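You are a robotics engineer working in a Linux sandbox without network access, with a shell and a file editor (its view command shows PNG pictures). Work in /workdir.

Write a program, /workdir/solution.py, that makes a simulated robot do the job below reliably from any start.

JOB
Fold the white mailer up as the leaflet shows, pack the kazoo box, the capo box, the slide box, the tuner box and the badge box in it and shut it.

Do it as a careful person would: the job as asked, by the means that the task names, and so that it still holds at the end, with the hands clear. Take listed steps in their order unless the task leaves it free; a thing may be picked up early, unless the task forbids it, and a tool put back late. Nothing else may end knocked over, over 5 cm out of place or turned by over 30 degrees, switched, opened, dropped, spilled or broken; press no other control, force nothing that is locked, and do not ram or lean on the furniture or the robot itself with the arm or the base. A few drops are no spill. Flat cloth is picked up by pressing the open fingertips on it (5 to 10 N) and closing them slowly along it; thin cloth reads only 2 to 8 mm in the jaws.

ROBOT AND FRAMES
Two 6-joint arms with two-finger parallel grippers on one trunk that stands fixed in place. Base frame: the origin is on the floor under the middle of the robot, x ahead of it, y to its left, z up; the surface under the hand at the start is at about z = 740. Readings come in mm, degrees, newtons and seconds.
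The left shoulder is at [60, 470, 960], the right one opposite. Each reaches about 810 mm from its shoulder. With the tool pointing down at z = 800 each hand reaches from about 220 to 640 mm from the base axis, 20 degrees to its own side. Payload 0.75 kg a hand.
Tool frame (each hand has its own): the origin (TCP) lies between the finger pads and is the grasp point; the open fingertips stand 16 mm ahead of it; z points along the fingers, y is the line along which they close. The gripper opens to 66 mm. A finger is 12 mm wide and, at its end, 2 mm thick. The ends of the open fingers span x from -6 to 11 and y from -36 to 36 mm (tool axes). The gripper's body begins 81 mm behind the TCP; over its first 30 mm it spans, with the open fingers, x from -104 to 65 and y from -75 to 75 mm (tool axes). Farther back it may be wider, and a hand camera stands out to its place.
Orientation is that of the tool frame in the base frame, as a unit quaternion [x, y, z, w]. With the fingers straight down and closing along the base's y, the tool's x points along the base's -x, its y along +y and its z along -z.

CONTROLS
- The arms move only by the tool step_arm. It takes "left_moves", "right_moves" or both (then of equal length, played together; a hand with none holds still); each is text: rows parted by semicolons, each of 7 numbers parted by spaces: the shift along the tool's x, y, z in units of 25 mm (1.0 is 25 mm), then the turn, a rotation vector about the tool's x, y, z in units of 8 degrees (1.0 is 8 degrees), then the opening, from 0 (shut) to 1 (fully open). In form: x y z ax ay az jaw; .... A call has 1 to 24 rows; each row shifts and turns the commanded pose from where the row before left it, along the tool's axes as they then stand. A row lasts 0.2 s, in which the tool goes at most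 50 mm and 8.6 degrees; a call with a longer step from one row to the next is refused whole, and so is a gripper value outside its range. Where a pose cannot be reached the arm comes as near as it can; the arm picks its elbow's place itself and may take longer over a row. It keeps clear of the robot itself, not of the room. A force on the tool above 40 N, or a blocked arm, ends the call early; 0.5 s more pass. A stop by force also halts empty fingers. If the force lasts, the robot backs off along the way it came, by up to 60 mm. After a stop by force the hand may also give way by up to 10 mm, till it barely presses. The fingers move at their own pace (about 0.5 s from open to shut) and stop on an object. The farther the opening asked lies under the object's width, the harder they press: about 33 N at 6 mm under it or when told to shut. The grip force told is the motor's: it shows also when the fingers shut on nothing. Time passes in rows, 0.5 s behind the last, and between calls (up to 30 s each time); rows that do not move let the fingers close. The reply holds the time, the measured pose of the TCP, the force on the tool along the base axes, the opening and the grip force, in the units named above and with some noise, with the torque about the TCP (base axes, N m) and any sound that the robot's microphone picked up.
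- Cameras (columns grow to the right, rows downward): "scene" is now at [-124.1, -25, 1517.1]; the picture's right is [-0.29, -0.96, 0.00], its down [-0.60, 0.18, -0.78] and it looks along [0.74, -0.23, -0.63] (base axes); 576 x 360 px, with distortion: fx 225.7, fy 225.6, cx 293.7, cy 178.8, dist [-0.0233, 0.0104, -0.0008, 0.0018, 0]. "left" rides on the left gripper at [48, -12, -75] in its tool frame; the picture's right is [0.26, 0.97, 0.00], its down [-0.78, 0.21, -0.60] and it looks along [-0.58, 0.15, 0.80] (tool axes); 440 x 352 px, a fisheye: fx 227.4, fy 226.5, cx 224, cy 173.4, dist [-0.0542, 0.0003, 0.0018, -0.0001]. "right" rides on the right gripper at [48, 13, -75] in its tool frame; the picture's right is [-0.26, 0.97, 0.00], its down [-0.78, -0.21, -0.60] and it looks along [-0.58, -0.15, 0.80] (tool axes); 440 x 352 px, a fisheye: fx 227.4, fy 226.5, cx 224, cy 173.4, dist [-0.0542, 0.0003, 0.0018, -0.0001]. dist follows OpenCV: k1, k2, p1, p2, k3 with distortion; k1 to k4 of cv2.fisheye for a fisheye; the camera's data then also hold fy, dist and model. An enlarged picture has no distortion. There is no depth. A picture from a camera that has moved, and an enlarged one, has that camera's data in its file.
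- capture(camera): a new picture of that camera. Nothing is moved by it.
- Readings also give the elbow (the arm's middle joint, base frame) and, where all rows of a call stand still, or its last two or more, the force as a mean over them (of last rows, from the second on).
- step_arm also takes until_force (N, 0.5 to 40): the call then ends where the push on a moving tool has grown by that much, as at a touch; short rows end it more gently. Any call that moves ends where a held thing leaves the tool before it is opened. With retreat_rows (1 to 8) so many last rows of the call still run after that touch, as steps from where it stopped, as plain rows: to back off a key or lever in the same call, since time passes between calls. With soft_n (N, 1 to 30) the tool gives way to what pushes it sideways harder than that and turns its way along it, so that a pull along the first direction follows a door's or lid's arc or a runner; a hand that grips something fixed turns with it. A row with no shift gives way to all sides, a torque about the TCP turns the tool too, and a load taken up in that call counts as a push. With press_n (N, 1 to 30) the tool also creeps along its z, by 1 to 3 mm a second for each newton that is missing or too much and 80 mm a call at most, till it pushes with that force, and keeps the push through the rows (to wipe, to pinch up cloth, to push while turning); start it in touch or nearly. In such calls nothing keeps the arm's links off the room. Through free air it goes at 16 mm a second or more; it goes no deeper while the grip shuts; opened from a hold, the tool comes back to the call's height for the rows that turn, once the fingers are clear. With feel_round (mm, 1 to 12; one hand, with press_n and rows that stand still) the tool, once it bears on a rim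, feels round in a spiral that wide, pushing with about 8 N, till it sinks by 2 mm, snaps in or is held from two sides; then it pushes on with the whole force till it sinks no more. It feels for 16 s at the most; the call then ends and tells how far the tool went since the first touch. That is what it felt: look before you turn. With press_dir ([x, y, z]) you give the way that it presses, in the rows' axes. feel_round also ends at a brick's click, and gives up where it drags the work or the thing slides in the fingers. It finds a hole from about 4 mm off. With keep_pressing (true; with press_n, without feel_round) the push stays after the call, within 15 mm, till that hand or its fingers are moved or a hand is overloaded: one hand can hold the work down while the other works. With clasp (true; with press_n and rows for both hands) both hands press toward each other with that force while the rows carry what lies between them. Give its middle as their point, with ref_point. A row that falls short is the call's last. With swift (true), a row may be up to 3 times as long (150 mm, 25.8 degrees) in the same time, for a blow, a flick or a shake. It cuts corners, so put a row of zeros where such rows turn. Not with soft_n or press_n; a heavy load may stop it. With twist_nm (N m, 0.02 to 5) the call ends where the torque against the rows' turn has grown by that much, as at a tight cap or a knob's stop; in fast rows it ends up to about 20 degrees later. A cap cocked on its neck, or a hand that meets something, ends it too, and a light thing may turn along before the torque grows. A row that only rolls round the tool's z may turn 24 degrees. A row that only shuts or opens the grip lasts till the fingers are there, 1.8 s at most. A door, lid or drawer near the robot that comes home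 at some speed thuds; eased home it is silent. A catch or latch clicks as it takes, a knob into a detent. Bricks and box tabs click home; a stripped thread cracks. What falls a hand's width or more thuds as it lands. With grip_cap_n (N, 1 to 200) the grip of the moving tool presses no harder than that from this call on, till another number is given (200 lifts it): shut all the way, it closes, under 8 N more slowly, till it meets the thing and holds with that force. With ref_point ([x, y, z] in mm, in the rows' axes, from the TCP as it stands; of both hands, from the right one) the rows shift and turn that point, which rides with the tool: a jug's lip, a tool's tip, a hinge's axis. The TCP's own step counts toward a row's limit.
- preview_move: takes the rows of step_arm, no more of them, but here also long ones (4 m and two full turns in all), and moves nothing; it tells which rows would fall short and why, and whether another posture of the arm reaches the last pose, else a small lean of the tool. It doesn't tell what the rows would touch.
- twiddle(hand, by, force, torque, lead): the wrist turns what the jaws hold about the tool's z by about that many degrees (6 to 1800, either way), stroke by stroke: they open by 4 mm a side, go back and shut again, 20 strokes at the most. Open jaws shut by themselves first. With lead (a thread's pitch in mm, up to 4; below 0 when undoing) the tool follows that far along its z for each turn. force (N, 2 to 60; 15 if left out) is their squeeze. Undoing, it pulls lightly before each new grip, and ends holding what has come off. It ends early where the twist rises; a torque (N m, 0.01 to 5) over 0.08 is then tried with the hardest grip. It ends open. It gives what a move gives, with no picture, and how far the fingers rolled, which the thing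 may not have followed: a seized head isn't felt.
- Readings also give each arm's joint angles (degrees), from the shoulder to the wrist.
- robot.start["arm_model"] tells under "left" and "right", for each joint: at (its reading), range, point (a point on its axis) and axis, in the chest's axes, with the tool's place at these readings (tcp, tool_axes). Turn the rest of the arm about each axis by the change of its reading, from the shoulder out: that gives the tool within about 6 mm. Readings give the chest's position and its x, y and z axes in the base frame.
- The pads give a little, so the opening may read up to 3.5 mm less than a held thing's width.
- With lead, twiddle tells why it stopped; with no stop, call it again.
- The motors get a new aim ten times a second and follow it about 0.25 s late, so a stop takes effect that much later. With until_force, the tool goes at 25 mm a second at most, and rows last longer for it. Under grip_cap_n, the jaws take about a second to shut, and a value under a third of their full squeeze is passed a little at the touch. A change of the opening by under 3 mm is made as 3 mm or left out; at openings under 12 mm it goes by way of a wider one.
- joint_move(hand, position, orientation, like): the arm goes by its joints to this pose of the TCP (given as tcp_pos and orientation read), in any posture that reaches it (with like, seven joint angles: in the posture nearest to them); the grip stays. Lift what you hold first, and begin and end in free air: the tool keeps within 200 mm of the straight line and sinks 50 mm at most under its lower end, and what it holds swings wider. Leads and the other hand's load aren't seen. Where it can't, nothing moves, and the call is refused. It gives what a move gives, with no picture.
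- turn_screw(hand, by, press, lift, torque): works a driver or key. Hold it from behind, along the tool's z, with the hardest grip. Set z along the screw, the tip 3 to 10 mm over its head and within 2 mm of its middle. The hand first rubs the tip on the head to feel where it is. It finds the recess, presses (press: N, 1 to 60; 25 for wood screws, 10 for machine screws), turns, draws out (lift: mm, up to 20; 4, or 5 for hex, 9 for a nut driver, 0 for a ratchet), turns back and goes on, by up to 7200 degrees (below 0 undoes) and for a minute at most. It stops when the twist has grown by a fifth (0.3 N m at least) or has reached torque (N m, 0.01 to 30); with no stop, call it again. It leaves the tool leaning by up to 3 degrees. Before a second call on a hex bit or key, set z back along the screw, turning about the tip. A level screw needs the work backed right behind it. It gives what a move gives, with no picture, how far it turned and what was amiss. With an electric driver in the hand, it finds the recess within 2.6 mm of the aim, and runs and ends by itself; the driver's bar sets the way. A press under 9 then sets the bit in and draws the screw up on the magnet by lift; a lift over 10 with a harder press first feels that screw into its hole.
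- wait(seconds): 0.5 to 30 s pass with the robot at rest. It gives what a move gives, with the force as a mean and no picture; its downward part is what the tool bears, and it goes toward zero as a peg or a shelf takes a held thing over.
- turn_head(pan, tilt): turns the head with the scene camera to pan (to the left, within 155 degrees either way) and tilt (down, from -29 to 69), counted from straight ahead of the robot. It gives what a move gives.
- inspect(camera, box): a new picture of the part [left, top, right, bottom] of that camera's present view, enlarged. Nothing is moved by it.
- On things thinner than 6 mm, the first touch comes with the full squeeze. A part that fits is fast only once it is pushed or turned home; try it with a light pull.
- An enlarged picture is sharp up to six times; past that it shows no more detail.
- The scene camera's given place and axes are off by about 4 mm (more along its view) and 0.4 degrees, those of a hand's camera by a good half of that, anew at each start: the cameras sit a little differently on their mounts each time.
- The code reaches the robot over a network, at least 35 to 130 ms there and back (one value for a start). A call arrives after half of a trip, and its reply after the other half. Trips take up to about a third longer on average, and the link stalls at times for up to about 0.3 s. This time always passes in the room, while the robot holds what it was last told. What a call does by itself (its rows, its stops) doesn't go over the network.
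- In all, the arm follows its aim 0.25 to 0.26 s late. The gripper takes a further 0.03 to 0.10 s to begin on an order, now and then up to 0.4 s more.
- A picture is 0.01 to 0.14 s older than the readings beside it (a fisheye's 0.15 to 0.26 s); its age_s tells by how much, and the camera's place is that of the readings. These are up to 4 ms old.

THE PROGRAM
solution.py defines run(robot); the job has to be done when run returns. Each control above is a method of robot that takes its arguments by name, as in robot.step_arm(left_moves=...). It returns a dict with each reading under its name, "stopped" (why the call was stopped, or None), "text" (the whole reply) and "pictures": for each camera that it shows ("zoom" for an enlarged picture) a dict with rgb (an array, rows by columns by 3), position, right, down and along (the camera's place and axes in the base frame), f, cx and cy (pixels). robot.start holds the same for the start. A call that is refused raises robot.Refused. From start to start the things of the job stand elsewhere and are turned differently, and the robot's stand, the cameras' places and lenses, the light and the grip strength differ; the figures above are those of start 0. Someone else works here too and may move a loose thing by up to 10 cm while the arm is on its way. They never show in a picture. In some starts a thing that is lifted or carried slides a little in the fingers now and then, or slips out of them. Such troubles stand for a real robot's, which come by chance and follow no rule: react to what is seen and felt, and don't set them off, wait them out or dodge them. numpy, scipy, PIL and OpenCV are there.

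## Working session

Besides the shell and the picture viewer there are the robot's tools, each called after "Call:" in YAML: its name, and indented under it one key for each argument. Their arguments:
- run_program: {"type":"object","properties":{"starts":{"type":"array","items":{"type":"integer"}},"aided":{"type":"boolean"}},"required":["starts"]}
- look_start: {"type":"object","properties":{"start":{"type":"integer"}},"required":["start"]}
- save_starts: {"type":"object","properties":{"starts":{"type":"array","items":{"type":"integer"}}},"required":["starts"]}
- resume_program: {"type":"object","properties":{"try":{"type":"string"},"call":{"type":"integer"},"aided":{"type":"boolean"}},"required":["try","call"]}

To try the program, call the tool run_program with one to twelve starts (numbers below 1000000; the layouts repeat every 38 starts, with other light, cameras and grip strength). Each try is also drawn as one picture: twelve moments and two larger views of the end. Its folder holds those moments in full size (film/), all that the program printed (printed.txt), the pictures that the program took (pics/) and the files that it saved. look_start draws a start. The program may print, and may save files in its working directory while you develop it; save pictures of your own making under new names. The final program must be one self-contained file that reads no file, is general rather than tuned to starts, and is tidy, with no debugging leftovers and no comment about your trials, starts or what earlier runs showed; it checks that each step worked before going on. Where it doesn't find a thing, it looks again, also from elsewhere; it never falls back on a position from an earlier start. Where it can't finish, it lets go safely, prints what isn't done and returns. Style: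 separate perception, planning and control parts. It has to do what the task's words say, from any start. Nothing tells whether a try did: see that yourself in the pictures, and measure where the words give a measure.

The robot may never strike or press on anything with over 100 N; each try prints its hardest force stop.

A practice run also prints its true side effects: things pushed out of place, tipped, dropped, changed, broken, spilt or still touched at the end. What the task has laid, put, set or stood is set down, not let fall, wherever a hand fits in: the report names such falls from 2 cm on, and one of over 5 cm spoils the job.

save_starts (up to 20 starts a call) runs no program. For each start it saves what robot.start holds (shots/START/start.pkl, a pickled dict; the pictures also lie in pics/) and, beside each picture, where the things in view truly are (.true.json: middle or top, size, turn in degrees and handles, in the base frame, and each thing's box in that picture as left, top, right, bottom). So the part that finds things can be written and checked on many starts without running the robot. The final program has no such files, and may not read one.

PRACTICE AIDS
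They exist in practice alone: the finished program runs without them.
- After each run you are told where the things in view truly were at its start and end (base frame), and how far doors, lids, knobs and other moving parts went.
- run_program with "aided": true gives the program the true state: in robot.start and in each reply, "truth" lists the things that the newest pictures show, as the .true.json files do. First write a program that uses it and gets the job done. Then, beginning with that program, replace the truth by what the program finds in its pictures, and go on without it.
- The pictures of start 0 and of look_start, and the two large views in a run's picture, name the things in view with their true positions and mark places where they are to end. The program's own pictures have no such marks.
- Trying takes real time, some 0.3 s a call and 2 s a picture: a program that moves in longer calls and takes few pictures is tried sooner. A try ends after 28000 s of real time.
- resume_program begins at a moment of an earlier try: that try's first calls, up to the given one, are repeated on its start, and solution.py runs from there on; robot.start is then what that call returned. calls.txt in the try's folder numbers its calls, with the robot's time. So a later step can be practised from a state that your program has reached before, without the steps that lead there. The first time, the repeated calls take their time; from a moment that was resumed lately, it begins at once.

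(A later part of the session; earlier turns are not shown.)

```bash
cd /workdir; cat src/f_control.py; cat src/g1_job.py
```

```text
# ======================================================================================================
# Control: moving the soft arms
# ======================================================================================================

class Arm:
    """What an arm is meant to do, and the command that makes its soft joints do it."""

    def __init__(self, hand, reply):
        self.hand = hand
        self.kinematics, self.camera_seat, self.camera_white = Kinematics(hand), np.eye(4), None
        self.opening = FULL_OPENING
        self.push, self.push_at = np.zeros(3), TIP
        self.rest_at(read_joints(reply, hand))
        self.sent = self.command(self.goal)

    def rest_at(self, q):
        self.goal, self.heading, self.trim = q, np.zeros(6), np.zeros(6)

    def command(self, q):
        """Leads the wanted posture by the joints' sag and dead band, and by the give that makes the push."""
        point = apply(tool_pose(self.hand, q), self.push_at)
        give = SAG * gravity_torques(self.hand, q) - joint_torques(self.hand, q, point, self.push) / STIFFNESS
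        return q - give + self.heading * (DEAD_BAND + DEAD_BAND_PER_LOAD * np.abs(give)) + self.trim

    def advance(self, q):
        self.heading = np.clip(self.heading + (q - self.goal) / 0.12, -1, 1)
        self.goal = q
        return self.command(q)

    def rows_needed(self, command):
        step = inverse(tool_pose(self.hand, self.sent)) @ tool_pose(self.hand, command)
        return int(max(norm(step[:3, 3]) / 46, norm(turn_vector(step)) / 8)) + 1

    def row(self, command, opening):
        step = inverse(tool_pose(self.hand, self.sent)) @ tool_pose(self.hand, command)
        self.sent, self.opening = command, float(np.clip(opening, 0, FULL_OPENING))
        return ' '.join(f'{v:.5f}' for v in (*step[:3, 3] / 25, *turn_vector(step) / 8, self.opening / FULL_OPENING))


class Rig:
    """The robot, moved in true poses."""
    ROWS_PER_CALL = 24

    def __init__(self, robot):
        self.robot, self.reply = robot, robot.start
        self.arms = {hand: Arm(hand, robot.start) for hand in SIDE}
        self.clicks = 0

    def call(self, name, **arguments):
        try:
            reply = getattr(self.robot, name)(**arguments)
        except self.robot.Refused as refusal:
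            raise Setback(f'{name} was refused: {refusal}') from refusal
        if 'left_tcp_pos' in reply:
            self.reply = reply
        self.clicks += str(reply.get('heard') or '').count('click')
        return reply

    def picture(self, camera, box=None):
        if box is None:
            return self.call('capture', camera=camera)['pictures'][camera]
        return self.call('inspect', camera=camera, box=[int(v) for v in box])['pictures']['zoom']

    def hand_shot(self, hand):
        """A picture from a hand's camera, with the camera's pose as calibrated."""
        shot = Shot(self.picture(hand))
        shot.pose = self.pose(hand) @ inverse(read_pose(self.reply, hand)) @ shot.pose @ self.arms[hand].camera_seat
        return shot

    def joints(self, hand):
        return read_joints(self.reply, hand)

    def pose(self, hand):
        return self.arms[hand].kinematics.pose(self.joints(hand))

    def goal(self, hand):
        return self.arms[hand].kinematics.pose(self.arms[hand].goal)

    def opening(self, hand):
        return self.reply[hand + '_opening']

    def anchor(self, hand):
        """Makes the robot's commanded pose known again, after a stop has changed it."""
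        arm = self.arms[hand]
        arm.push = np.zeros(3)
        arm.rest_at(self.joints(hand))
        arm.sent = arm.command(arm.goal)
        pose = tool_pose(hand, arm.sent)
        try:
            self.call('joint_move', hand=hand, position=pose[:3, 3].tolist(), like=np.insert(arm.sent, 2, 0).tolist(),
                      orientation=Rotation.from_matrix(pose[:3, :3]).as_quat().tolist())
        except Setback:
            arm.sent = arm.goal

    def play(self, paths, openings=None, **options):
        """Plays joint paths of one or both hands together; openings gives each hand's at every step."""
        count = max(len(path) for path in paths.values())
        paths = {hand: list(path) + [path[-1]] * (count - len(path)) for hand, path in paths.items()}
        openings = {hand: np.broadcast_to((openings or {}).get(hand, self.arms[hand].opening), count) for hand in paths}
        for hand, path in paths.items():
            jump = np.abs(np.diff([self.arms[hand].goal, *path], axis=0)).max()
            if not (joint_leeway(np.array(path)) > -8).all() or jump > 90:
                raise Setback(f'the {hand} arm cannot follow the path')
        rows, steps = {hand: [] for hand in paths}, []
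        for i in range(count):
            moves = {hand: (self.arms[hand].sent, self.arms[hand].advance(path[i])) for hand, path in paths.items()}
            parts = max(self.arms[hand].rows_needed(end) for hand, (_, end) in moves.items())
            for hand, (start, end) in moves.items():
                rows[hand] += [self.arms[hand].row(q, openings[hand][i])
                               for q in np.linspace(start, end, parts + 1)[1:]]
            steps += [i] * parts
        for first in range(0, len(steps), self.ROWS_PER_CALL):
            moves = {hand + '_moves': ';'.join(rows[hand][first:first + self.ROWS_PER_CALL]) for hand in paths}
            reply = self.call('step_arm', **moves, **options)
            trouble = reply['stopped'] or ('out of reach' in reply['text'] and 'out of reach')
            if not trouble:
                continue
            pushes = {hand: self.arms[hand].push for hand in paths}
            for hand in paths:
                self.anchor(hand)
            if 'left the tool' not in trouble:
                raise Setback(trouble[:90])
            row = re.search(r'row (\d+)', trouble)
            done = min(steps[min(first + (int(row.group(1)) if row else 1), len(steps) - 1)], count - 1)
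            for hand in paths:
                self.arms[hand].push = pushes[hand]
            return self.play({hand: path[done:] for hand, path in paths.items()},
                             {hand: values[done:] for hand, values in openings.items()}, **options)

    def follow(self, hand, poses, opening=None, **options):
        """One row for each pose."""
        self.play({hand: self.arms[hand].kinematics.joints(np.array(poses))},
                  None if opening is None else {hand: opening}, **options)

    def follow_both(self, poses):
        self.play({hand: self.arms[hand].kinematics.joints(np.array(poses[hand])) for hand in poses})

    def line(self, hand, *goals, step=12, angle=6, opening=None):
        """Straight lines through the goals, at most step mm and angle degrees a row."""
        self.follow(hand, glide(self.goal(hand), goals, step, angle), opening)

    def lines(self, goals, step):
        """Both hands along straight lines, leaving and arriving together."""
        count = max(len(glide(self.goal(hand), [goal], step)) for hand, goal in goals.items())
        paths = {}
        for hand, goal in goals.items():
            arm = self.arms[hand]
            paths[hand] = np.linspace(arm.goal, arm.kinematics.joints(goal), count + 1)[1:]
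        self.play(paths)

    def grip(self, hand, opening, force=None, rows=3):
        cap = {} if force is None else {'grip_cap_n': force}
        self.play({hand: [self.arms[hand].goal] * rows}, {hand: opening}, **cap)

    def bear(self, hand, force, at=TIP, sideways=0):
        """From the next move on, the hand presses down with this force."""
        self.arms[hand].push, self.arms[hand].push_at = sideways - force * Z, at

    def touch_down(self, hand, force, at):
        """Presses down till the motors tell of this force, and takes the height reached for the goal.

        Returns how far that lies above the former goal, and the push that keeps up the force there.
        """
        arm, push = self.arms[hand], 0.0
        for _ in range(7):
            lack = force - self.reply[hand + '_contact_force'][2]
            if lack < 2.5:
                break
            push += min(0.8 * lack, 11)
            self.bear(hand, push, at)
            self.play({hand: [arm.goal]})
        tips = [fingertip(side, self.opening(hand)) for side in (1, -1)]
        rise = apply(self.pose(hand), tips)[:, 2].min() - apply(self.goal(hand), tips)[:, 2].min()
        arm.goal = arm.kinematics.joints(shift(z=rise) @ self.goal(hand))
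        push = np.clip(push + rise / compliance(hand, arm.goal, at), force - 9, force + 1)
        self.bear(hand, push, at)
        return rise, push

    def settle(self, hand, tries=2):
        """Corrects what the joints still lack of their goal."""
        arm = self.arms[hand]
        for _ in range(tries):
            miss = inverse(self.goal(hand)) @ self.pose(hand)
            if norm(apply(miss, TIP) - TIP) < 1.2 and norm(turn_vector(miss)) < 0.6:
                return
            lack = arm.goal - self.joints(hand)
            lack[np.abs(lack) < 0.06] = 0
            arm.trim = arm.trim + 0.7 * lack * (lack * arm.heading > 0.9 * np.abs(lack))
            arm.heading = np.where(lack != 0, np.sign(lack), arm.heading)
            self.play({hand: [arm.goal]})
# ======================================================================================================
# The job: getting to know the scene, and moving about in it
# ======================================================================================================

class Workshop:
    """The robot together with all that is known of the scene."""
    HEAD_POSES = ((-12, 50), (-30, 55), (8, 55))
    CALIBRATION_VIEWS = 14

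    def __init__(self, robot):
        self.rig = Rig(robot)
        self.room, self.survey = Room(), None
        self.scene, self.correction, self.white = None, np.eye(4), None
        self.mailer, self.doubt, self.boxes = None, Doubt(), {}

    def kinematics(self):
        return {hand: arm.kinematics for hand, arm in self.rig.arms.items()}

    def zoom(self, points, border=8):
        """An enlarged scene picture that holds all the points."""
        pixels = self.scene.project(np.array(points))
        low, high = pixels.min(0) - border, pixels.max(0) + border
        half = np.minimum(max(*((high - low) / self.scene.size), 1 / 6), 1) * (self.scene.size - 1) / 2
        middle = np.clip((low + high) / 2, half, self.scene.size - 1 - half)
        return Shot(self.rig.picture('scene', np.r_[middle - half, middle + half]), self.correction)

    def obstacles(self, hand):
        """Points on the mailer, on the boxes and on the other arm."""
        other = self.rig.arms[OTHER[hand]]
        centres, radii = other.kinematics.spheres(other.goal, other.opening)
        skin = centres[:, None] + radii[:, None, None] * unit(grid(*[(-1, 0, 1)] * 3))
        card = [apply(self.mailer.pose, shell(self.mailer.angles))] if self.mailer else []
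        return np.vstack([skin.reshape(-1, 3), *card, *(box.skin() for box in self.boxes.values())])

    def travel(self, hand, pose, opening=None, load=0):
        """Takes a hand through free air to a pose; load is how far what it holds stands out."""
        arm = self.rig.arms[hand]
        goal = arm.kinematics.joints(pose)
        if joint_leeway(goal) < -5:
            raise Setback(f'the {hand} hand cannot reach its next pose')
        width = max(self.rig.opening(hand), opening or 0)
        path = plan_travel(arm.kinematics, self.room, arm.goal, goal, width, self.obstacles(hand), load)
        arm.trim, arm.push = np.zeros(6), np.zeros(3)
        self.rig.play({hand: path}, None if opening is None else {hand: opening})

    def reach(self, hand, pose, opening):
        """Travels to a pose over the mailer, and after a long way makes sure that it still lies there."""
        distance, before = norm((self.rig.goal(hand) - pose)[:3, 3]), self.mailer.pose
        self.travel(hand, pose, opening)
        if distance > 80:
            self.look()
            drift = self.mailer.pose @ inverse(before)
            if norm((drift @ pose - pose)[:3, 3]) > 4 or norm(turn_vector(drift)) > 2:
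                raise Setback('the mailer has been moved')

    def let_go(self):
        """Opens the hands, draws them out of whatever they are in, and parks them."""
        rig = self.rig
        for hand in SIDE:
            pose = rig.goal(hand)
            if apply(pose, TIP)[2] < TABLE + 75:
                with contextlib.suppress(Setback):
                    rig.bear(hand, 0)
                    rig.grip(hand, FULL_OPENING if rig.opening(hand) > 1 else 0, rows=4)
                    rig.line(hand, shift(z=25) @ pose @ shift(z=-60), step=8)
        for hand in SIDE:
            with contextlib.suppress(Setback):
                self.park(hand)

    def park(self, *hands):
        for hand in hands:
            if norm((self.rig.goal(hand) - PARKED[hand])[:3, 3]) > 40:
                self.travel(hand, PARKED[hand])

    def draw_back(self):
        """Takes the hands up and toward the trunk, as nothing is known yet of what stands ahead."""
        for hand in SIDE:
            self.rig.anchor(hand)
            pose = self.rig.goal(hand)
            with contextlib.suppress(Setback):
                self.rig.line(hand, shift(290 - pose[0, 3], -60 * SIDE[hand], 30) @ pose, step=30)

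    def look_around(self):
        """Finds the blank, the table and what stands on it."""
        self.park(RIGHT, LEFT)
        for pan, tilt in self.HEAD_POSES:
            self.rig.call('turn_head', pan=pan, tilt=tilt)
            self.rig.call('wait', seconds=1)
            self.correction = np.eye(4)
            self.scene = Shot(self.rig.picture('scene'))
            place, fit = find_blank(self.scene)
            if fit < 0.35:
                continue
            place, self.correction, share = level_scene_camera(self.zoom(apply(lying(place), BLANK_RIM)), place)
            if share > 0.5:
                break
        else:
            raise Setback('the flat mailer was not found')
        self.scene = Shot(self.scene.picture, self.correction)
        self.mailer = Mailer(place)
        self.white = card_white(self.scene, self.mailer)
        overview = self.zoom(grid((200, 900), (-950, 500), [TABLE]).tolist() + [[1000, -200, 1050]], 0)
        self.survey = survey_table(overview, self.mailer.pose)
        self.room = Room(self.survey)

    def calibrate(self, hand):
        """Learns where an arm's tool really is, from views of the flat blank. Tells whether that worked."""
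        rig, arm, blank = self.rig, self.rig.arms[hand], self.mailer
        mount = inverse(read_pose(rig.robot.start, hand)) @ stated_pose(rig.robot.start['pictures'][hand])
        calibration = ArmCalibration(hand, blank)
        for q in plan_calibration(arm.kinematics, self.room, blank.pose, mount, self.CALIBRATION_VIEWS):
            with contextlib.suppress(Setback):
                self.travel(hand, arm.kinematics.pose(q), FULL_OPENING)
                rig.call('wait', seconds=0.5)
                shot = Shot(rig.picture(hand))
                calibration.add(shot, rig.joints(hand), inverse(read_pose(rig.reply, hand)) @ shot.pose)
        self.park(hand)
        self.look()
        if apart(self.mailer.place, blank.place) > 5 or not calibration.is_sound():
            return False
        arm.kinematics, arm.camera_seat = calibration.kinematics, nudge(calibration.x[9:15])
        arm.camera_white = calibration.white()
        return True

    def prepare(self):
        self.look_around()
        for hand in (RIGHT, LEFT):
            if not any(self.calibrate(hand) for _ in range(3)):
                raise GiveUp(f'the {hand} arm could not be calibrated')

    def expect(self, angles=None, place=None, slack=12, vague=False):
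        """Notes what an action should have done to the mailer, for the next look to check."""
        self.doubt.note(self.mailer, angles or {}, slack, vague)
        self.mailer = Mailer(self.mailer.place if place is None else place, {**self.mailer.angles, **(angles or {})})

    def view(self, shot):
        """A scene picture prepared for fitting, with the robot masked."""
        parts = [arm.kinematics.silhouette(self.rig.joints(hand), self.rig.opening(hand))
                 for hand, arm in self.rig.arms.items()]
        return CardView(shot, self.white, [np.concatenate(each) for each in zip(*parts)])

    def hand_view(self, hand, of_card=False):
        """A picture from a hand's camera prepared for fitting, with the fingers masked."""
        shot, arm = self.rig.hand_shot(hand), self.rig.arms[hand]
        fingers = finger_spheres(self.rig.opening(hand))
        return CardView(shot, card_white(shot, self.mailer) if of_card else arm.camera_white,
                        (apply(self.rig.pose(hand), fingers[:, :3]), fingers[:, 3] + 8))

    def mailer_shots(self, mailer):
        """A picture of the tray and one of the lid, wide enough for panels that have not gone where they should."""
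        states = [{**mailer.angles, **changes} for changes in
                  ({}, self.doubt.former, {name: mailer.angles[name] / 2 for name in self.doubt.former})]
        parts = [[name for name in PANELS if ('back wall' in lineage(name)) == of_lid] for of_lid in (False, True)]
        return [self.zoom(np.vstack([apply(mailer.pose @ folded(name, angles), FACE_SAMPLES[name])
                                     for name in names for angles in states]), 4) for names in parts]

    def look(self):
        """Updates the mailer from pictures. Tells whether they showed well what has been worked on."""
        fit = MailerFit(self.mailer, self.doubt, LATCHED if self.rig.clicks >= TABS else ())
        fit.solve([self.view(shot) for shot in self.mailer_shots(fit.mailer)])
        found = fit.found()
        if not found:
            fit.search(self.view(self.zoom(apply(self.mailer.pose, shell(self.mailer.angles, rims_only=True)), 26)))
        if not found or not fit.framed():
            fit.solve([self.view(shot) for shot in self.mailer_shots(fit.mailer)])
        if not fit.found():
            raise Setback('the mailer is not to be seen')
        self.mailer, clear = fit.mailer, fit.clear()
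        self.doubt = Doubt(former={} if clear else self.doubt.former)
        return clear

    def look_well(self):
        """Looks with empty hands, which get out of the way if they hide too much."""
        with contextlib.suppress(Setback):
            if self.look():
                return
        self.park(LEFT, RIGHT)
        self.look()
        self.doubt = Doubt()

    def look_from_hand(self, name, former):
        """Measures one hinge from above, for a panel whose edge rises along the head's line of sight."""
        fit = MailerFit(self.mailer, Doubt(former={name: former}), set(NAMES) - {name})
        fit.solve_angles(self.hand_view(RIGHT, of_card=True))
        fits, seen, _ = (values[NAMES.index(name)] for values in fit.support())
        if fits > 0.3 and seen > 40:
            self.mailer = Mailer(self.mailer.place, fit.mailer.angles)
```

```bash
cd /workdir; cat src/z_dev.py; cat src/g4_run.py; cat src/c_mailer.py
```

```text
import pickle, os, time, copy, traceback
def wrap(angle, period=360):
    return (angle + period / 2) % period - period / 2
np.set_printoptions(suppress=True, linewidth=200, precision=1)
DEV = {'cal': '', 'finds': [], 'n': 0, 'truth': {}, 'when': {}, 'log': [], 'offset': None, 'verbose': 1, 'use_truth': False, 'stop': None}
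_call = Rig.call
def _counted(self, name, **k):
    DEV['n'] += 1
    r = _call(self, name, **k)
    for p in (r.get('pictures') or {}).values(): p['call'] = DEV['n']
    for t in r.get('truth') or []:
        DEV['truth'][t['name']] = t; DEV['when'][t['name']] = DEV['n']
    if r.get('stopped') and 'left the tool' not in r['stopped'] or 'out of reach' in r.get('text', ''):
        say('STOP call', DEV['n'], (r.get('stopped') or [l for l in r['text'].split('\n') if 'out of reach' in l][0])[:110])
    if r.get('heard'): note('heard', DEV['n'], r['heard'])
    return r
Rig.call = _counted
def note(*a):
    with open('notes.txt', 'a') as f: print(*a, file=f)
def say(*a):
    print(*a); note(*a)

def picklable():
    import sys, types
    m = types.ModuleType('<run_path>'); m.__dict__.update(globals()); sys.modules['<run_path>'] = m

def bend(m, name):
    if name == 'lid': return m.angles[name] + max(m.angles['back wall'] - 90, 0)
    return m.angles[name] + (m.angles['inner wall'] if name == 'wall top' else 0)
Mailer.bend = bend
def truth_name(n):
    n = n.replace('near', 'right').replace('far', 'left')
    return 'white mailer ' + {'right wall': 'right side', 'left wall': 'left side', 'flap': 'lid flap'}.get(n, n.replace('wing', 'lid wing'))
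HINGES = [n for n in PANELS if n != 'base']
CEN = {n: np.r_[(np.min(PANELS[n].outline, 0) + np.max(PANELS[n].outline, 0)) / 2, 1.5] for n in HINGES}
def true_mailer(w, since):
    T = DEV['truth']; fresh = lambda n: DEV['when'].get(n, -1) > since
    for n in HINGES:
        if not fresh(truth_name(n)) and (n in w.doubt.former or truth_name(n) not in T):
            w.zoom([apply(w.mailer.pose @ folded(n, w.mailer.angles), CEN[n])], 0)
    A = {n: T.get(truth_name(n), {}).get('now', 0.) for n in HINGES}; m = T['white mailer']; place = np.array([*m['centre'][:2], m['yaw'] % 360])
    ns = [n for n in HINGES if fresh(truth_name(n)) and n not in ('inner wall',)]
    if len(ns) > 2 and not m['tilt']:
        P = np.array([apply(folded(n, A), CEN[n])[:2] for n in ns] + [[0, 0]]); Q = np.array([T[truth_name(n)]['centre'][:2] for n in ns] + [place[:2]])
        p, q = P - P.mean(0), Q - Q.mean(0); y = atand((p[:, 0] * q[:, 1] - p[:, 1] * q[:, 0]).sum(), (p * q).sum())
        place[2] += np.clip(wrap(y - place[2]), -.5, .5)
    return Mailer(place, A), m['tilt'], [n for n in HINGES if not fresh(truth_name(n))]
SHORT = {n: ''.join(k[0] for k in n.split()) + ('g' if 'wing' in n else '') for n in HINGES}; SHORT['front wall'] = 'FW'; SHORT['flap'] = 'fl'
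def brief(m, old=None):
    return '(%.0f,%.0f,%.1f) ' % tuple(m.place) + ' '.join('%s=%.0f' % (SHORT[n], a) for n, a in m.angles.items() if abs(a - (old.angles[n] if old else 0)) > 1.5)
_look = Workshop.look; _shots = Workshop.mailer_shots
def _logged_shots(w, *a, **k):
    s = _shots(w, *a, **k); DEV['shots'] = s; return s
Workshop.mailer_shots = _logged_shots
def arms_now(w): return {h: (a.kinematics, w.rig.joints(h), w.rig.opening(h)) for h, a in w.rig.arms.items()}
def dev_look(w):
    since = DEV['n']; e = dict(expected=copy.deepcopy(w.mailer), doubt=copy.deepcopy(w.doubt), corr=w.correction, arms=arms_now(w), white=w.white, latched=w.rig.clicks >= TABS)
    doubt, lost, flag = w.doubt, None, False
    try: flag = _look(w)
    except Setback as s: lost = s
    e['seen'] = copy.deepcopy(w.mailer); after = w.doubt
    e['calls'] = [s.picture['call'] for s in DEV['shots']]; old = DEV.get('last'); msg = 'LOST ' if lost else '' if flag else 'unclear '
    if DEV['n'] - since > 2: msg += 'x%d ' % (DEV['n'] - since)
    if DEV['truth']:
        w.doubt = doubt; m, tilt, stale = true_mailer(w, since); w.doubt = after
        if DEV['offset'] is None: DEV['offset'] = lying(DEV['first']) @ inverse(lying(m.place)) if norm((DEV['first'] - m.place)[:2]) < 15 else np.eye(4)
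        m.place = place_of(DEV['offset'] @ m.pose); e.update(truth=m, tilt=tilt, stale=stale, items={i.name: DEV['truth'].get(i.name) for i in ITEMS})
        d = {SHORT[n]: round(w.mailer.bend(n) - m.bend(n)) for n in HINGES if abs(w.mailer.bend(n) - m.bend(n)) > (9 if 'ear' in n else 4) and n not in stale and n != 'inner wall' and not (n == 'wall top' and 'inner wall' in stale)}
        dp = w.mailer.place - m.place
        if d or norm(dp[:2]) > 2.5 or abs(dp[2]) > 1: msg += 'ERR %s %s' % (dp, d)
        if DEV['use_truth']: w.mailer = copy.deepcopy(m)
        msg += ' tilt %d' % tilt if tilt else ''
    note('  look', e['calls'][0], brief(e.get('truth', w.mailer), old), msg); DEV['last'] = copy.deepcopy(e.get('truth', w.mailer))
    with open('looks.pkl', 'ab') as f: pickle.dump(e, f)
    if lost: raise lost
    return flag
Workshop.look = dev_look
_hand = Workshop.look_from_hand
def dev_hand(w, name, former):
    e = dict(name=name, former=former, expected=copy.deepcopy(w.mailer), arm=copy.deepcopy(w.rig.arms[RIGHT]), reply={k: v for k, v in w.rig.reply.items() if k not in ('pictures', 'truth')}, call=DEV['n'] + 1)
    _hand(w, name, former); e['truth'] = DEV['last']
    note('  hand', e['call'], name, '%.0f -> %.0f' % (e['expected'].angles[name], w.mailer.angles[name]), 'true %.0f' % DEV['last'].angles[name] if DEV['truth'] else '')
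    with open('hands.pkl', 'ab') as f: pickle.dump(e, f)
Workshop.look_from_hand = dev_hand
_locate = Packer.locate; _find = BoxFinder.find
def dev_find(f, known):
    r = _find(f, known); DEV['finds'].append(dict(call=f.shot.picture['call'], pose=f.shot.pose, merit=r[1], box=r[0])); return r
BoxFinder.find = dev_find
def dev_locate(w, item, hand=None):
    e = dict(item=item.name, expected=copy.deepcopy(w.boxes.get(item.name)), mailer=copy.deepcopy(w.mailer), corr=w.correction, since=DEV['n'], boxes=copy.deepcopy(w.boxes), arms=arms_now(w), hand=hand, white=w.white, whites={h: a.camera_white for h, a in w.rig.arms.items()})
    msg, lost, DEV['finds'] = '', None, []
    try: e['seen'] = copy.deepcopy(_locate(w, item, hand))
    except Setback as s: lost = s
    e['until'] = DEV['n']; e['finds'] = DEV['finds']; t = DEV['truth'].get(item.name)
    if t:
        lo, hi = t['foot_top_z']; size = np.array(item.size, float)
        if abs(hi - lo - size[1]) < abs(hi - lo - size[2]) - 1 and t['tilt'] > 45: size = size[[0, 2, 1]]
        b = Box(item, (DEV['offset'] if DEV['offset'] is not None else np.eye(4)) @ lying([*t['centre'][:2], t['yaw']], lo), size); e['truth'] = b
        if 'seen' in e: msg = 'err %.1f %s' % (b.distance_from(e['seen']), (e['seen'].pose - b.pose)[:3, 3]) + ' stale' * (DEV['when'][item.name] <= e['since'])
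        msg += ' tilt %d' % t['tilt'] if t['tilt'] else ''
    b = w.boxes.get(item.name); note('  box', e['since'] + 1, item.name, hand or '', 'LOST' if lost else np.r_[place_of(b.pose), b.pose[2, 3]].round(), ' '.join('%.2f' % f['merit'] for f in e['finds']), msg)
    with open('boxes.pkl', 'ab') as f: pickle.dump(e, f)
    if lost: raise lost
    return b
Packer.locate = dev_locate
_unmoved = Packer.last_look
def dev_unmoved(w, box, hand):
    DEV['finds'] = []
    try: return _unmoved(w, box, hand)
    finally:
        f = DEV['finds'][0]; note('  low', f['call'], '%.2f' % f['merit'], f['box'] and ('%.1f' % f['box'].distance_from(box), (f['box'].pose - box.pose)[:3, 3]))
Packer.last_look = dev_unmoved
_pick = Packer.pick_up
def dev_pick(w, box, t):
    note('  pick', box.item.name, t.hand, 'lean %.0f' % np.degrees(np.arccos(-t.grasp[2, 2])), 'to', place_of(t.goal), 'tray' if t.into_tray else 'relay'); _pick(w, box, t)
Packer.pick_up = dev_pick
_slide = Packer.slide_box
def dev_slide(w, box, t):
    note('  pick', box.item.name, t.hand, 'lean S%.0f' % np.degrees(np.arccos(-t.grasp[2, 2])), 'to', place_of(t.goal), 'slide'); _slide(w, box, t)
Packer.slide_box = dev_slide
_around = Workshop.look_around
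def dev_around(w):
    _around(w); DEV['first'] = w.mailer.place.copy()
Workshop.look_around = dev_around

def logged(cls, name):
    f = getattr(cls, name)
    def g(w, *a, **k):
        n = DEV['n']; r = f(w, *a, **k); return r
    def h(w, *a, **k):
        note(name, *[x for x in a if isinstance(x, str)], *[x.place for x in a if isinstance(x, Move)], '@%d' % DEV['n'], 't=%.0f' % w.rig.reply['t']); return f(w, *a, **k)
    setattr(cls, name, h)
for _n in ('move_mailer', 'fold', 'fold_ear', 'roll_front_wall', 'tuck_in', 'latch', 'raise_back_wall', 'pack_next', 'lift_lid', 'close_lid', 'tuck_flap', 'press_lid', 'reopen_lid', 'let_go'): logged(Job, _n)
_touch = Rig.touch_down
def dev_touch(rig, h, f, at):
    n = DEV['n']; r = _touch(rig, h, f, at); note('  touch rise %.1f push %.0f reads %.0f in %d' % (*r, rig.reply[h + '_contact_force'][2], DEV['n'] - n)); return r
Rig.touch_down = dev_touch
_level = Folding.level
def dev_level(w, *a):
    r = _level(w, *a); note('  level', r); return r
Folding.level = dev_level
_cal = Workshop.calibrate
def dev_cal(w, h):
    c = _cal(w, h); note('calibrated', h, c, w.rig.arms[h].kinematics.offsets, '@%d' % DEV['n'], DEV['cal'], w.rig.arms[h].camera_white); return c
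_sound = ArmCalibration.is_sound
def dev_sound(c):
    DEV['cal'] = '%d views %.2f px' % (len(c.views), np.median(np.abs(c.residuals(c.x))) if c.views else 0); return _sound(c)
ArmCalibration.is_sound = dev_sound
Workshop.calibrate = dev_cal

_take = Job.take_step
def dev_take(w, steps):
    state = {k: v for k, v in w.__dict__.items() if k not in ('rig', 'room', 'planner', 'survey', 'scene')}
    if not os.path.exists('fixed.pkl'): pickle.dump((w.survey, w.scene), open('fixed.pkl', 'wb'))
    with open('ck.pkl', 'ab') as f: pickle.dump((DEV['n'], state, w.rig.arms, w.rig.clicks, {k: DEV.get(k) for k in ('truth', 'when', 'offset', 'first')}), f)
    if DEV['stop'] and steps[0] == DEV['stop']: raise GiveUp('dev stop')
    try: _take(w, steps)
    except Setback as e: note('SETBACK', e); raise
Job.take_step = dev_take
def unpickle_all(path):
    out = []
    with open(path, 'rb') as f:
        while f.peek(1): out.append(pickle.load(f))
    return out
def resumed(*pairs):
    def prepare(w):
        when = lambda folder, call: [float(l.split()[1]) for l in open(f'/workdir/runs/{folder}/calls.txt') if l.split()[0] == str(call)][0]
        folder, call = min(zip(pairs[::2], pairs[1::2]), key=lambda p: abs(when(*p) - w.rig.reply['t'])); note('resumed', folder, call)
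        n, state, arms, clicks, dev = [c for c in unpickle_all(f'/workdir/runs/{folder}/ck.pkl') if c[0] == call][-1]
        w.__dict__.update(state); w.rig.arms = arms; w.rig.clicks = clicks; DEV.update(dev); DEV['n'] = n
        w.survey, w.scene = pickle.load(open(f'/workdir/runs/{folder}/fixed.pkl', 'rb'))
    Job.prepare = prepare; Job.draw_back = lambda w: None
_run = run
def run(robot):
    picklable(); t = time.process_time()
    try: _run(robot)
    except Exception: say(traceback.format_exc()[-900:])
    note('end', DEV['n'], 'cpu %.0f' % (time.process_time() - t))
# ======================================================================================================
# The job: what comes next, and what to do when it goes wrong
# ======================================================================================================

class Job(Packer):
    """Works through the agenda, always going by what the pictures show to be done."""
    MOST_SETBACKS, MOST_ROUNDS = 13, 180

    def __init__(self, robot):
        super().__init__(robot)
        self.planner, self.setbacks, self.moves = None, 0, 0

    def is_done(self, step):
        angles, rolled = self.mailer.angles, self.mailer.angles['front wall'] > 80
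        if step in ('front wall', 'latch'):
            return self.rig.clicks >= TABS or rolled and (step == 'front wall' or self.latch_presses >= 3)
        if step == 'packing':
            return len(self.packed) == len(ITEMS)
        if step == 'lid':
            return self.mailer.is_shut()
        if step == 'back wall':
            return angles[step] >= BACK_WALL_CREASED or angles['lid'] > LID_CREASED
        if step in LID_PARTS and angles['back wall'] > 10 or step not in LID_PARTS and rolled:
            return True
        aim = CREASES[step].aim(self.extra_strokes[step]) if step in CREASES else EAR_FOLDED
        return angles[step] >= aim - 9 * (step in self.finished)

    def open_steps(self):
        steps = [step for step in AGENDA if not self.is_done(step)]
        self.finished = set(AGENDA) - set(steps)
        return steps

    def left_undone(self):
        loose = ' and the '.join(item.name for item in ITEMS if item.name not in self.packed)
        return [f'packing the {loose}' if step == 'packing' else step for step in AGENDA if step not in self.finished]

    def take_step(self, steps):
        """Does the next step, or brings the mailer to a place where it can be done."""
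        choices = [step for step in steps if STAGE.get(step, step) == STAGE.get(steps[0], steps[0])]
        self.room = self.planner.room(steps[0])
        step, move = self.planner.choose(choices, self.mailer, self.moves)
        self.moves = self.moves + 1 if move else 0
        if move:
            return self.move_mailer(move)
        attempt = step, self.mailer.place
        try:
            self.do(step)
        except Setback:
            self.planner.failures.append(attempt)
            raise
        self.setbacks = 0

    def do(self, step):
        if step in CREASES:
            self.fold(step)
        elif step.endswith('ear'):
            self.fold_ear(step)
        else:
            {'front wall': self.roll_front_wall, 'latch': self.latch, 'back wall': self.raise_back_wall,
             'packing': self.pack_next, 'lid': self.close_lid}[step]()

    def recover(self):
        """Lets go and looks at everything anew."""
        self.let_go()
        self.expect(slack=15, vague=True)
        self.look_well()

    def carry_out(self):
        self.draw_back()
        troubled = False
        for _ in range(self.MOST_ROUNDS):
            try:
                if not self.planner:
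                    self.prepare()
                    self.planner = StationPlanner(self.kinematics(), self.survey)
                elif troubled:
                    self.recover()
                steps, troubled = self.open_steps(), False
                if not steps:
                    return
                self.take_step(steps)
            except Setback as setback:
                print(f'Setback: {setback}.')
                self.setbacks, troubled = self.setbacks + 1, True
                if self.setbacks > self.MOST_SETBACKS:
                    raise GiveUp('one attempt after the other has failed') from setback
        raise GiveUp('too many attempts')


def run(robot):
    job = Job(robot)
    try:
        job.carry_out()
        print('The mailer is folded, packed and shut.')
        if job.rig.clicks < TABS:
            print('The tabs of the front wall were pressed, but not heard to click home.')
    except (GiveUp, *NOTHING_TO_FIT) as reason:
        print(f'Stopping: {reason}. Not done: {", ".join(job.left_undone())}.')
    job.let_go()
# ======================================================================================================
# Models: the mailer and the things to pack
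# ======================================================================================================
# The mailer's frame lies under the middle of its base; y runs from the front wall to the lid, and the
# "near" side wall is at +x. Panels are described where they lie in the flat blank.

CARD = 3.0
SIDE_X, EAR_Y, WING_X = 106.5, 88.2, 102.3
FRONT_Y, TOP_Y, INNER_Y, BACK_Y, LID_Y, FLAP_Y = -91.7, -144.7, -151.5, 91.6, 144.6, 317.6
SIDE_LENGTH, WING_LENGTH, FLAP_LENGTH, ROLL_LENGTH = 52.3, 44.1, 46.0, 58.0
FRONT_HEIGHT, LID_TOP = 53.0, 56.0
SIDES = {'near': 1, 'far': -1}
TABS = 2


@dataclass
class Panel:
    parent: str
    hinge: tuple            # a point on the hinge
    outward: tuple          # from the parent into this panel
    outline: list


def mirrored(half):
    return half + [(-x, y) for x, y in half[::-1]]


def make_panels():
    panels = {
        'base': Panel('', (0, 0), (0, 0), mirrored([(SIDE_X, FRONT_Y), (SIDE_X, BACK_Y)])),
        'front wall': Panel('base', (0, FRONT_Y), (0, -1), mirrored([(SIDE_X, FRONT_Y), (SIDE_X, TOP_Y)])),
        'wall top': Panel('front wall', (0, TOP_Y), (0, -1), mirrored([(102.8, TOP_Y), (102.8, INNER_Y)])),
        'inner wall': Panel('wall top', (0, INNER_Y), (0, -1), mirrored(
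            [(102.6, INNER_Y), (99.7, -202.5), (76.2, -202.5), (73.3, -205.5), (43, -205.5), (40.3, -202.5)])),
        'back wall': Panel('base', (0, BACK_Y), (0, 1), mirrored([(106, BACK_Y), (106, LID_Y)])),
        'lid': Panel('back wall', (0, LID_Y), (0, 1), mirrored([(WING_X, LID_Y), (WING_X, FLAP_Y)])),
        'flap': Panel('lid', (0, FLAP_Y), (0, 1), mirrored([(96.6, FLAP_Y), (85, FLAP_Y + FLAP_LENGTH)]))}
    wall = [(SIDE_X, -EAR_Y), (SIDE_X + SIDE_LENGTH, -EAR_Y), (SIDE_X + SIDE_LENGTH, EAR_Y), (SIDE_X, EAR_Y)]
    ear = [(109.7, EAR_Y), (156.8, EAR_Y), (156.8, 128), (146.5, 147.8), (109.7, 147.8)]
    wing = [(WING_X, 151.5), (110, 153.5), (118, 159), (128, 169), (138, 184), (146.4, 201), (146.4, 294.5),
            (WING_X, 312.5)]
    for side, s in SIDES.items():
        panels[f'{side} wall'] = Panel('base', (s * SIDE_X, 0), (s, 0), [(s * x, y) for x, y in wall])
        panels[f'{side} wing'] = Panel('lid', (s * WING_X, 245), (s, 0), [(s * x, y) for x, y in wing])
        for end, e in (('front', -1), ('back', 1)):
            panels[f'{side} {end} ear'] = Panel(f'{side} wall', (s * 133, e * EAR_Y), (0, e),
                                                [(s * x, e * y) for x, y in ear])
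    return panels


PANELS = make_panels()
BLANK_OUTLINE = mirrored([
    (40.3, -202.5), (43, -205.5), (73.3, -205.5), (76.2, -202.5), (99.7, -202.5), (102.8, -146), (107, -146),
    (109.7, -147.8), (146.5, -147.8), (156.8, -128), (156.8, -88.7), (158.8, -88.7), (158.8, 88.7), (156.8, 88.7),
    (156.8, 128), (146.5, 147.8), (109.7, 147.8), (106, 145.5), (102.5, 145.5), (102.5, 151.5), (110, 153.5),
    (118, 159), (128, 169), (138, 184), (146, 201), (146, 294.5), (102.5, 312), (102.5, 318.5), (96.3, 319.5),
    (85, 363.5)])


def rim_samples(outline, step, shortest=12):
    """Points along the longer edges of a polygon in the plane z = 0, and the outward normals there."""
    corners = np.array(outline, float)
    sense = np.sign(cv2.contourArea(corners.astype(np.float32), oriented=True))
    points, normals = [], []
    for a, b in zip(corners, np.roll(corners, -1, 0)):
        length, along = norm(b - a), unit(b - a)
        if length >= shortest:
            for s in span(3, length - 3, step):
                points.append([*(a + along * s), 0])
                normals.append([sense * along[1], -sense * along[0], 0])
    return np.array(points).reshape(-1, 3), np.array(normals).reshape(-1, 3)


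def folded(name, angles):
    """Takes a panel's flat coordinates to the mailer's frame, with the hinges at the given angles."""
    panel = PANELS[name]
    if not panel.parent:
        return np.eye(4)
    (ox, oy), pivot, angle = panel.outward, np.array([*panel.hinge, CARD / 2]), angles.get(name, 0.0)
    R = spin(0, oy * angle) if oy else spin(1, -ox * angle)
    return folded(panel.parent, angles) @ frame(R, pivot - R @ pivot)


def lineage(name):
    """A panel and the panels that carry it."""
    return [name] + lineage(PANELS[name].parent) if name else []


def hinge_frame(name):
    """A frame under a hinge of the flat blank: x points inward, y along the hinge and z up."""
    inward = -np.array([*PANELS[name].outward, 0.0])
    return frame(np.stack([inward, np.cross(Z, inward), Z], 1), [*PANELS[name].hinge, 0])


def face_samples(outline, step=14):
    corners = np.array(outline, np.float32)
    inside = [p for p in grid(*[span(low, high, step) for low, high in zip(corners.min(0), corners.max(0))])
              if cv2.pointPolygonTest(corners, tuple(p), True) > -1]
    return np.c_[np.vstack([corners, inside]), np.full(len(corners) + len(inside), CARD / 2)]


FACE_SAMPLES = {name: face_samples(panel.outline) for name, panel in PANELS.items()}


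def shell(angles, rims_only=False):
    """Points all over the card, or along the panels' rims alone, in the mailer's frame."""
    return np.vstack([apply(folded(name, angles), rim_samples(panel.outline, 45, 6)[0] if rims_only
                            else FACE_SAMPLES[name]) for name, panel in PANELS.items()])


@dataclass
class Mailer:
    place: np.ndarray       # x, y, yaw
    angles: dict = field(default_factory=lambda: {name: 0.0 for name in PANELS if name != 'base'})

    @property
    def pose(self):
        return lying(self.place)

    def lid_gap(self):
        """The degrees that the lid lacks of lying level on the tray."""
        return 180 - self.angles['back wall'] - self.angles['lid']

    def flap_is_in(self):
        """The lower the lid, the flatter a tuck flap that has stayed outside would have to lie."""
        return self.angles['flap'] > np.interp(self.lid_gap(), (2, 10), (45, 76))

    def is_shut(self):
        return self.lid_gap() < 1.7 and self.flap_is_in()


def rest_angle(overbend):
    """The angle to which a hinge springs back."""
    return 0.56 * (overbend - 14)


@dataclass
class Item:
    name: str
    size: tuple
    tint: tuple
    slot: tuple             # where it goes in the mailer, its long side along y


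ITEMS = [Item('kazoo box', (100, 28, 22), ((0.55, 0.45), (0.85, 1.3)), (-68, 5)),
         Item('capo box', (80, 40, 20), ((-0.36, 0.27), (-0.42, 0), (-1.2, 0.05)), (-4, 32)),
         Item('slide box', (66, 26, 24), ((0.22, -0.3), (0.36, -0.7)), (62, 38)),
         Item('tuner box', (46, 40, 22), ((0.82, 0.06), (1.4, 0.35)), (62, -32)),
         Item('badge box', (42, 42, 18), ((0.36, -0.05), (0.58, 0.03)), (-4, -38))]


@dataclass
class Box:
    """An item as it lies: the pose of the middle of its underside, and its length, width and height."""
    item: Item
    pose: np.ndarray
    size: np.ndarray

    def skin(self):
        return apply(self.pose, grid(*[span(-s / 2, s / 2, 7) for s in self.size[:2]], span(0, self.size[2], 12)))

    def distance_from(self, other):
        """How far its corners lie from those of another."""
        mine, theirs = (apply(box.pose, grid((-0.5, 0.5), (-0.5, 0.5), [0]) * box.size)[:, :2] for box in (self, other))
        return norm(mine[:, None] - theirs).min(1).max()

    def turned_like(self, other):
        """The same box, described by whichever of its equal poses is nearest to another's."""
        poses = self.pose @ frame(spin(2, np.arange(0, 360, 90)))
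        return Box(self.item, poses[norm(turn_vector(inverse(other.pose) @ poses)).argmin()], other.size)


BOARD_HEIGHT = 9.0
LEAFLET_FACE = np.array([(-210, -96, 0), (210, -96, 0), (210, 45, 265), (-210, 45, 265.0)])
```

```bash
cd /workdir; sed -n 330,360p src/e2_strokes.py; grep -n "def watch" -A45 src/zz_exp.py; grep -n "def only" -A12 src/zz_exp.py; grep -n "^FRONT" src/zz_exp.py; cat tools/build.py
```

```text
    def wedged(self, lean):
        """The inner fingertip at the foot of the inner wall, and the outer finger against the top of the front wall."""
        return self.at(9, 11, lean, 9 * cosd(lean) + 44 * sind(lean))

    def keys(self):
        return [self.at(*step) for step in self.HOVER + self.DRAW[::2]] + [self.astride(14, 100), self.wedged(20)]


class TopPress(Stroke):
    """The shut fingertips press on top of the double wall, which drives its tabs home in their slots."""
    variants = [(along, lean, sign) for lean in (0, 8) for along in (0, 40, -40) for sign in (1, -1)]

    def at(self, z):
        along, lean, sign = self.variant
        return self.base @ hinge_frame('front wall') @ pointing(np.array([7, along, z]), leaning(lean, -X), sign * Y)

    def keys(self):
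        return [self.at(120), self.at(52)]


class Clamp(Stroke):
    """The left hand holds the tray down by its near wall."""
    hand, variants = LEFT, [1]

    def at(self, depth, back=0):
        return self.base @ pointing(np.array([SIDE_X, -35 - back, 53.5 - depth]), leaning(42, Y), X)

    def keys(self):
        return [self.at(-70, 30), self.at(20), self.at(-40, 120)]


48:def watch(method, hinge, names, at=(0, -90, 30), rows=24, hands=(RIGHT,), top=62):
49-    """after every step_arm inside a method: a close scene zoom, true angles, fingertips in the true hinge frame"""
50-    f = getattr(Job, method)
51-    def g(w, *a, **k):
52-        call = Rig.call; Rig.ROWS_PER_CALL = rows
53-        def c(rig, name, **kw):
54-            r = call(rig, name, **kw)
55-            if name == 'step_arm' and any(h + '_moves' in kw for h in hands) and min(rig.pose(h)[2, 3] for h in hands) < TABLE + 130:
56-                Rig.call = call; w.zoom([apply(w.mailer.pose, at)], 0); Rig.call = c; T = DEV['truth']; m = T['white mailer']
57-                F = DEV['offset'] @ lying([*m['centre'][:2], m['yaw']]) @ hinge_frame(hinge); s = ''
58-                for h in hands:
59-                    P = inverse(F) @ rig.pose(h); d = rig.opening(h); t = sorted([apply(P, fingertip(s, d)) for s in (1, -1)], key=lambda p: -p[0])
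60-                    s += ' in %.0f,%.0f out %.0f,%.0f l%.0f d%.0f g%.0f F%.0f,%.0f' % (*t[0][[0, 2]], *t[1][[0, 2]], atand(-P[0, 2], -P[2, 2]), d, r[h + '_finger_force'], *(F[:3, :3].T @ r[h + '_contact_force'])[[0, 2]])
61-                if t[0][2] < top: note('   ', DEV['n'], ' '.join('%.0f' % T[truth_name(n)]['now'] for n in names), 't%.0f' % m['tilt'], s)
62-            return r
63-        Rig.call = c
64-        try: return f(w, *a, **k)
65-        finally: Rig.call = call; Rig.ROWS_PER_CALL = 24
66-    setattr(Job, method, g)
67-FRONT = ['front wall', 'wall top', 'inner wall']
68:def watch_turn():
69-    f = Rig.play
70-    def g(rig, paths, *a, **k):
71-        f(rig, paths, *a, **k); w = DEV.get('job')
72-        if w and LEFT in paths and apply(rig.pose(LEFT), TIP)[2] < TABLE + 90:
73-            w.zoom([apply(w.mailer.pose, (0, -90, 30))], 0); T = DEV['truth']; m = T['white mailer']; F = DEV['offset'] @ lying([*m['centre'][:2], m['yaw']]) @ hinge_frame('front wall')
74-            note('    L', DEV['n'], ' '.join('%.0f' % T[truth_name(n)]['now'] for n in FRONT + ['near wall', 'far wall']), 't%.0f' % m['tilt'], apply(inverse(F) @ rig.pose(LEFT), TIP)[[0, 2]].round(), (F[:3, :3].T @ rig.reply['left_contact_force'])[[0, 2]].round())
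75-    Rig.play = g; r = Job.roll_front_wall
76-    def h(w):
77-        DEV['job'] = w
78-        try: r(w)
79-        finally: DEV['job'] = None
80-    Job.roll_front_wall = h
81:def watch_box():
82-    f = Job.carry_box
83-    def g(w, box, t):
84-        call = Rig.call
85-        def c(rig, name, **kw):
86-            r = call(rig, name, **kw)
87-            if name == 'step_arm':
88-                Rig.call = call; w.zoom([rig.pose(t.hand)[:3, 3]], 0); Rig.call = c; b = DEV['truth'][box.item.name]
89-                note('   ', DEV['n'], np.round(rig.pose(t.hand)[:3, 3]), 'd %.1f g %.0f' % (rig.opening(t.hand), r[t.hand + '_finger_force']), b['centre'], b['yaw'], b['tilt'], b['foot_top_z'], DEV['when'][box.item.name] == DEV['n'], r['stopped'])
90-            return r
91-        Rig.call = c
92-        try: return f(w, box, t)
93-        finally: Rig.call = call
94-    Job.carry_box = g
95-LIDS = ['back wall', 'lid', 'flap', 'near wing', 'far wing', 'front wall', 'wall top', 'inner wall']
96-def tell(w, label):
97-    w.zoom(apply(w.mailer.pose, grid((-110, 110), (-95, 95), (0, 60))), 0); T = DEV['truth']; I = inverse(w.mailer.pose); r = w.rig.reply
98-    note('   ', DEV['n'], label, ' '.join('%s=%.1f%s' % (SHORT[n], T[truth_name(n)]['now'], '' if DEV['when'].get(truth_name(n)) == DEV['n'] else '?') for n in LIDS), 't%.0f' % T['white mailer']['tilt'],
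99-         *['%s %s F%s' % (h[0], np.round(apply(I @ w.rig.pose(h), TIP)), np.round(I[:3, :3] @ r[h + '_contact_force'])) for h in SIDE if w.rig.pose(h)[2, 3] < TABLE + 150])
100-def press_test(*depths, y=-58):
101-    def g(w, tuck):
102-        rig = w.rig; tell(w, 'before')
103-        rig.line(LEFT, tuck.point(y, 108), step=10); rig.settle(LEFT, 1)
104-        for z in depths:
105-            rig.line(LEFT, tuck.point(y, z), step=3); rig.grip(LEFT, 0, rows=2); tell(w, 'down %d' % z)
106-            rig.line(LEFT, tuck.point(y, 85)); tell(w, 'up')
107-        rig.line(LEFT, tuck.point(-70, 130))
108-        rig.line(RIGHT, shift(z=70) @ rig.goal(RIGHT) @ shift(z=-12)); tell(w, 'off')
109-        w.park(LEFT, RIGHT); rig.call('wait', seconds=20); tell(w, 'later')
110-        raise GiveUp('dev')
111-    Job.press_lid = g
112-def tell_end():
113-    f = Job.let_go
114-    def g(w):
115-        f(w)
116-        if DEV['truth'] and 'lid' in w.finished: w.rig.call('wait', seconds=10); tell(w, 'end')
117-    Job.let_go = g
118-def adopt(folder, call, latched=False, packed=False):
119-    """go on from a try without checkpoints, with what another try of the same start had learnt"""
120-    def prepare(w):
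121-        n, state, arms, clicks, dev = [c for c in unpickle_all(f'/workdir/runs/{folder}/ck.pkl') if c[0] == call][-1]
122-        w.__dict__.update(state); w.rig.arms = arms; w.rig.clicks = clicks; DEV.update(dev); DEV['n'] = 0; DEV['when'] = {k: -5 for k in DEV['when']}
123-        w.survey, w.scene = pickle.load(open(f'/workdir/runs/{folder}/fixed.pkl', 'rb')); w.room = Room(w.survey)
124-        for h in SIDE: w.rig.anchor(h)
125-        w.park(LEFT, RIGHT); w.rig.call('capture', camera='scene'); m, _, _ = true_mailer(w, 0); w.mailer = m; w.doubt.former = dict(m.angles); m, _, _ = true_mailer(w, 0); w.doubt = Doubt(6); m.place = place_of(DEV['offset'] @ m.pose); w.mailer = m
126-        if latched: m.angles.update(LATCHED); w.rig.clicks = 2
19:def only(rounds):
20-    Job.MOST_ROUNDS = rounds
21-def film(method, names, skip=0, rows=24):
22-    """a scene zoom and the true angles after every longer step_arm inside a method"""
23-    f = getattr(Job, method)
24-    def g(w, *a, **k):
25-        call = Rig.call; n = [0]; Rig.ROWS_PER_CALL = rows
26-        def c(rig, name, **kw):
27-            r = call(rig, name, **kw)
28-            if name == 'step_arm' and max(str(v).count(';') for v in kw.values()) > 0:
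29-                n[0] += 1
30-                if n[0] > skip:
31-                    Rig.call = call; w.zoom(apply(w.mailer.pose, grid((-130, 130), (-150, 200), (0, 200))), 0); Rig.call = c; T = DEV['truth']; m = T['white mailer']
67:FRONT = ['front wall', 'wall top', 'inner wall']
"""python3 tools/build.py [dev header lines...]: joins src/*.py into solution.py"""
import sys,glob,os
def source(dev=False):
    fs=[f for f in sorted(glob.glob('/workdir/src/*.py')) if dev or not os.path.basename(f).startswith('z')]
    return '\n\n\n'.join(open(f).read().strip('\n') for f in fs)+'\n'
if __name__=='__main__':
    dev=len(sys.argv)>1
    open('/workdir/solution.py','w').write(source(dev)+''.join('\n'+a for a in sys.argv[1:])+('\n' if dev else ''))
```

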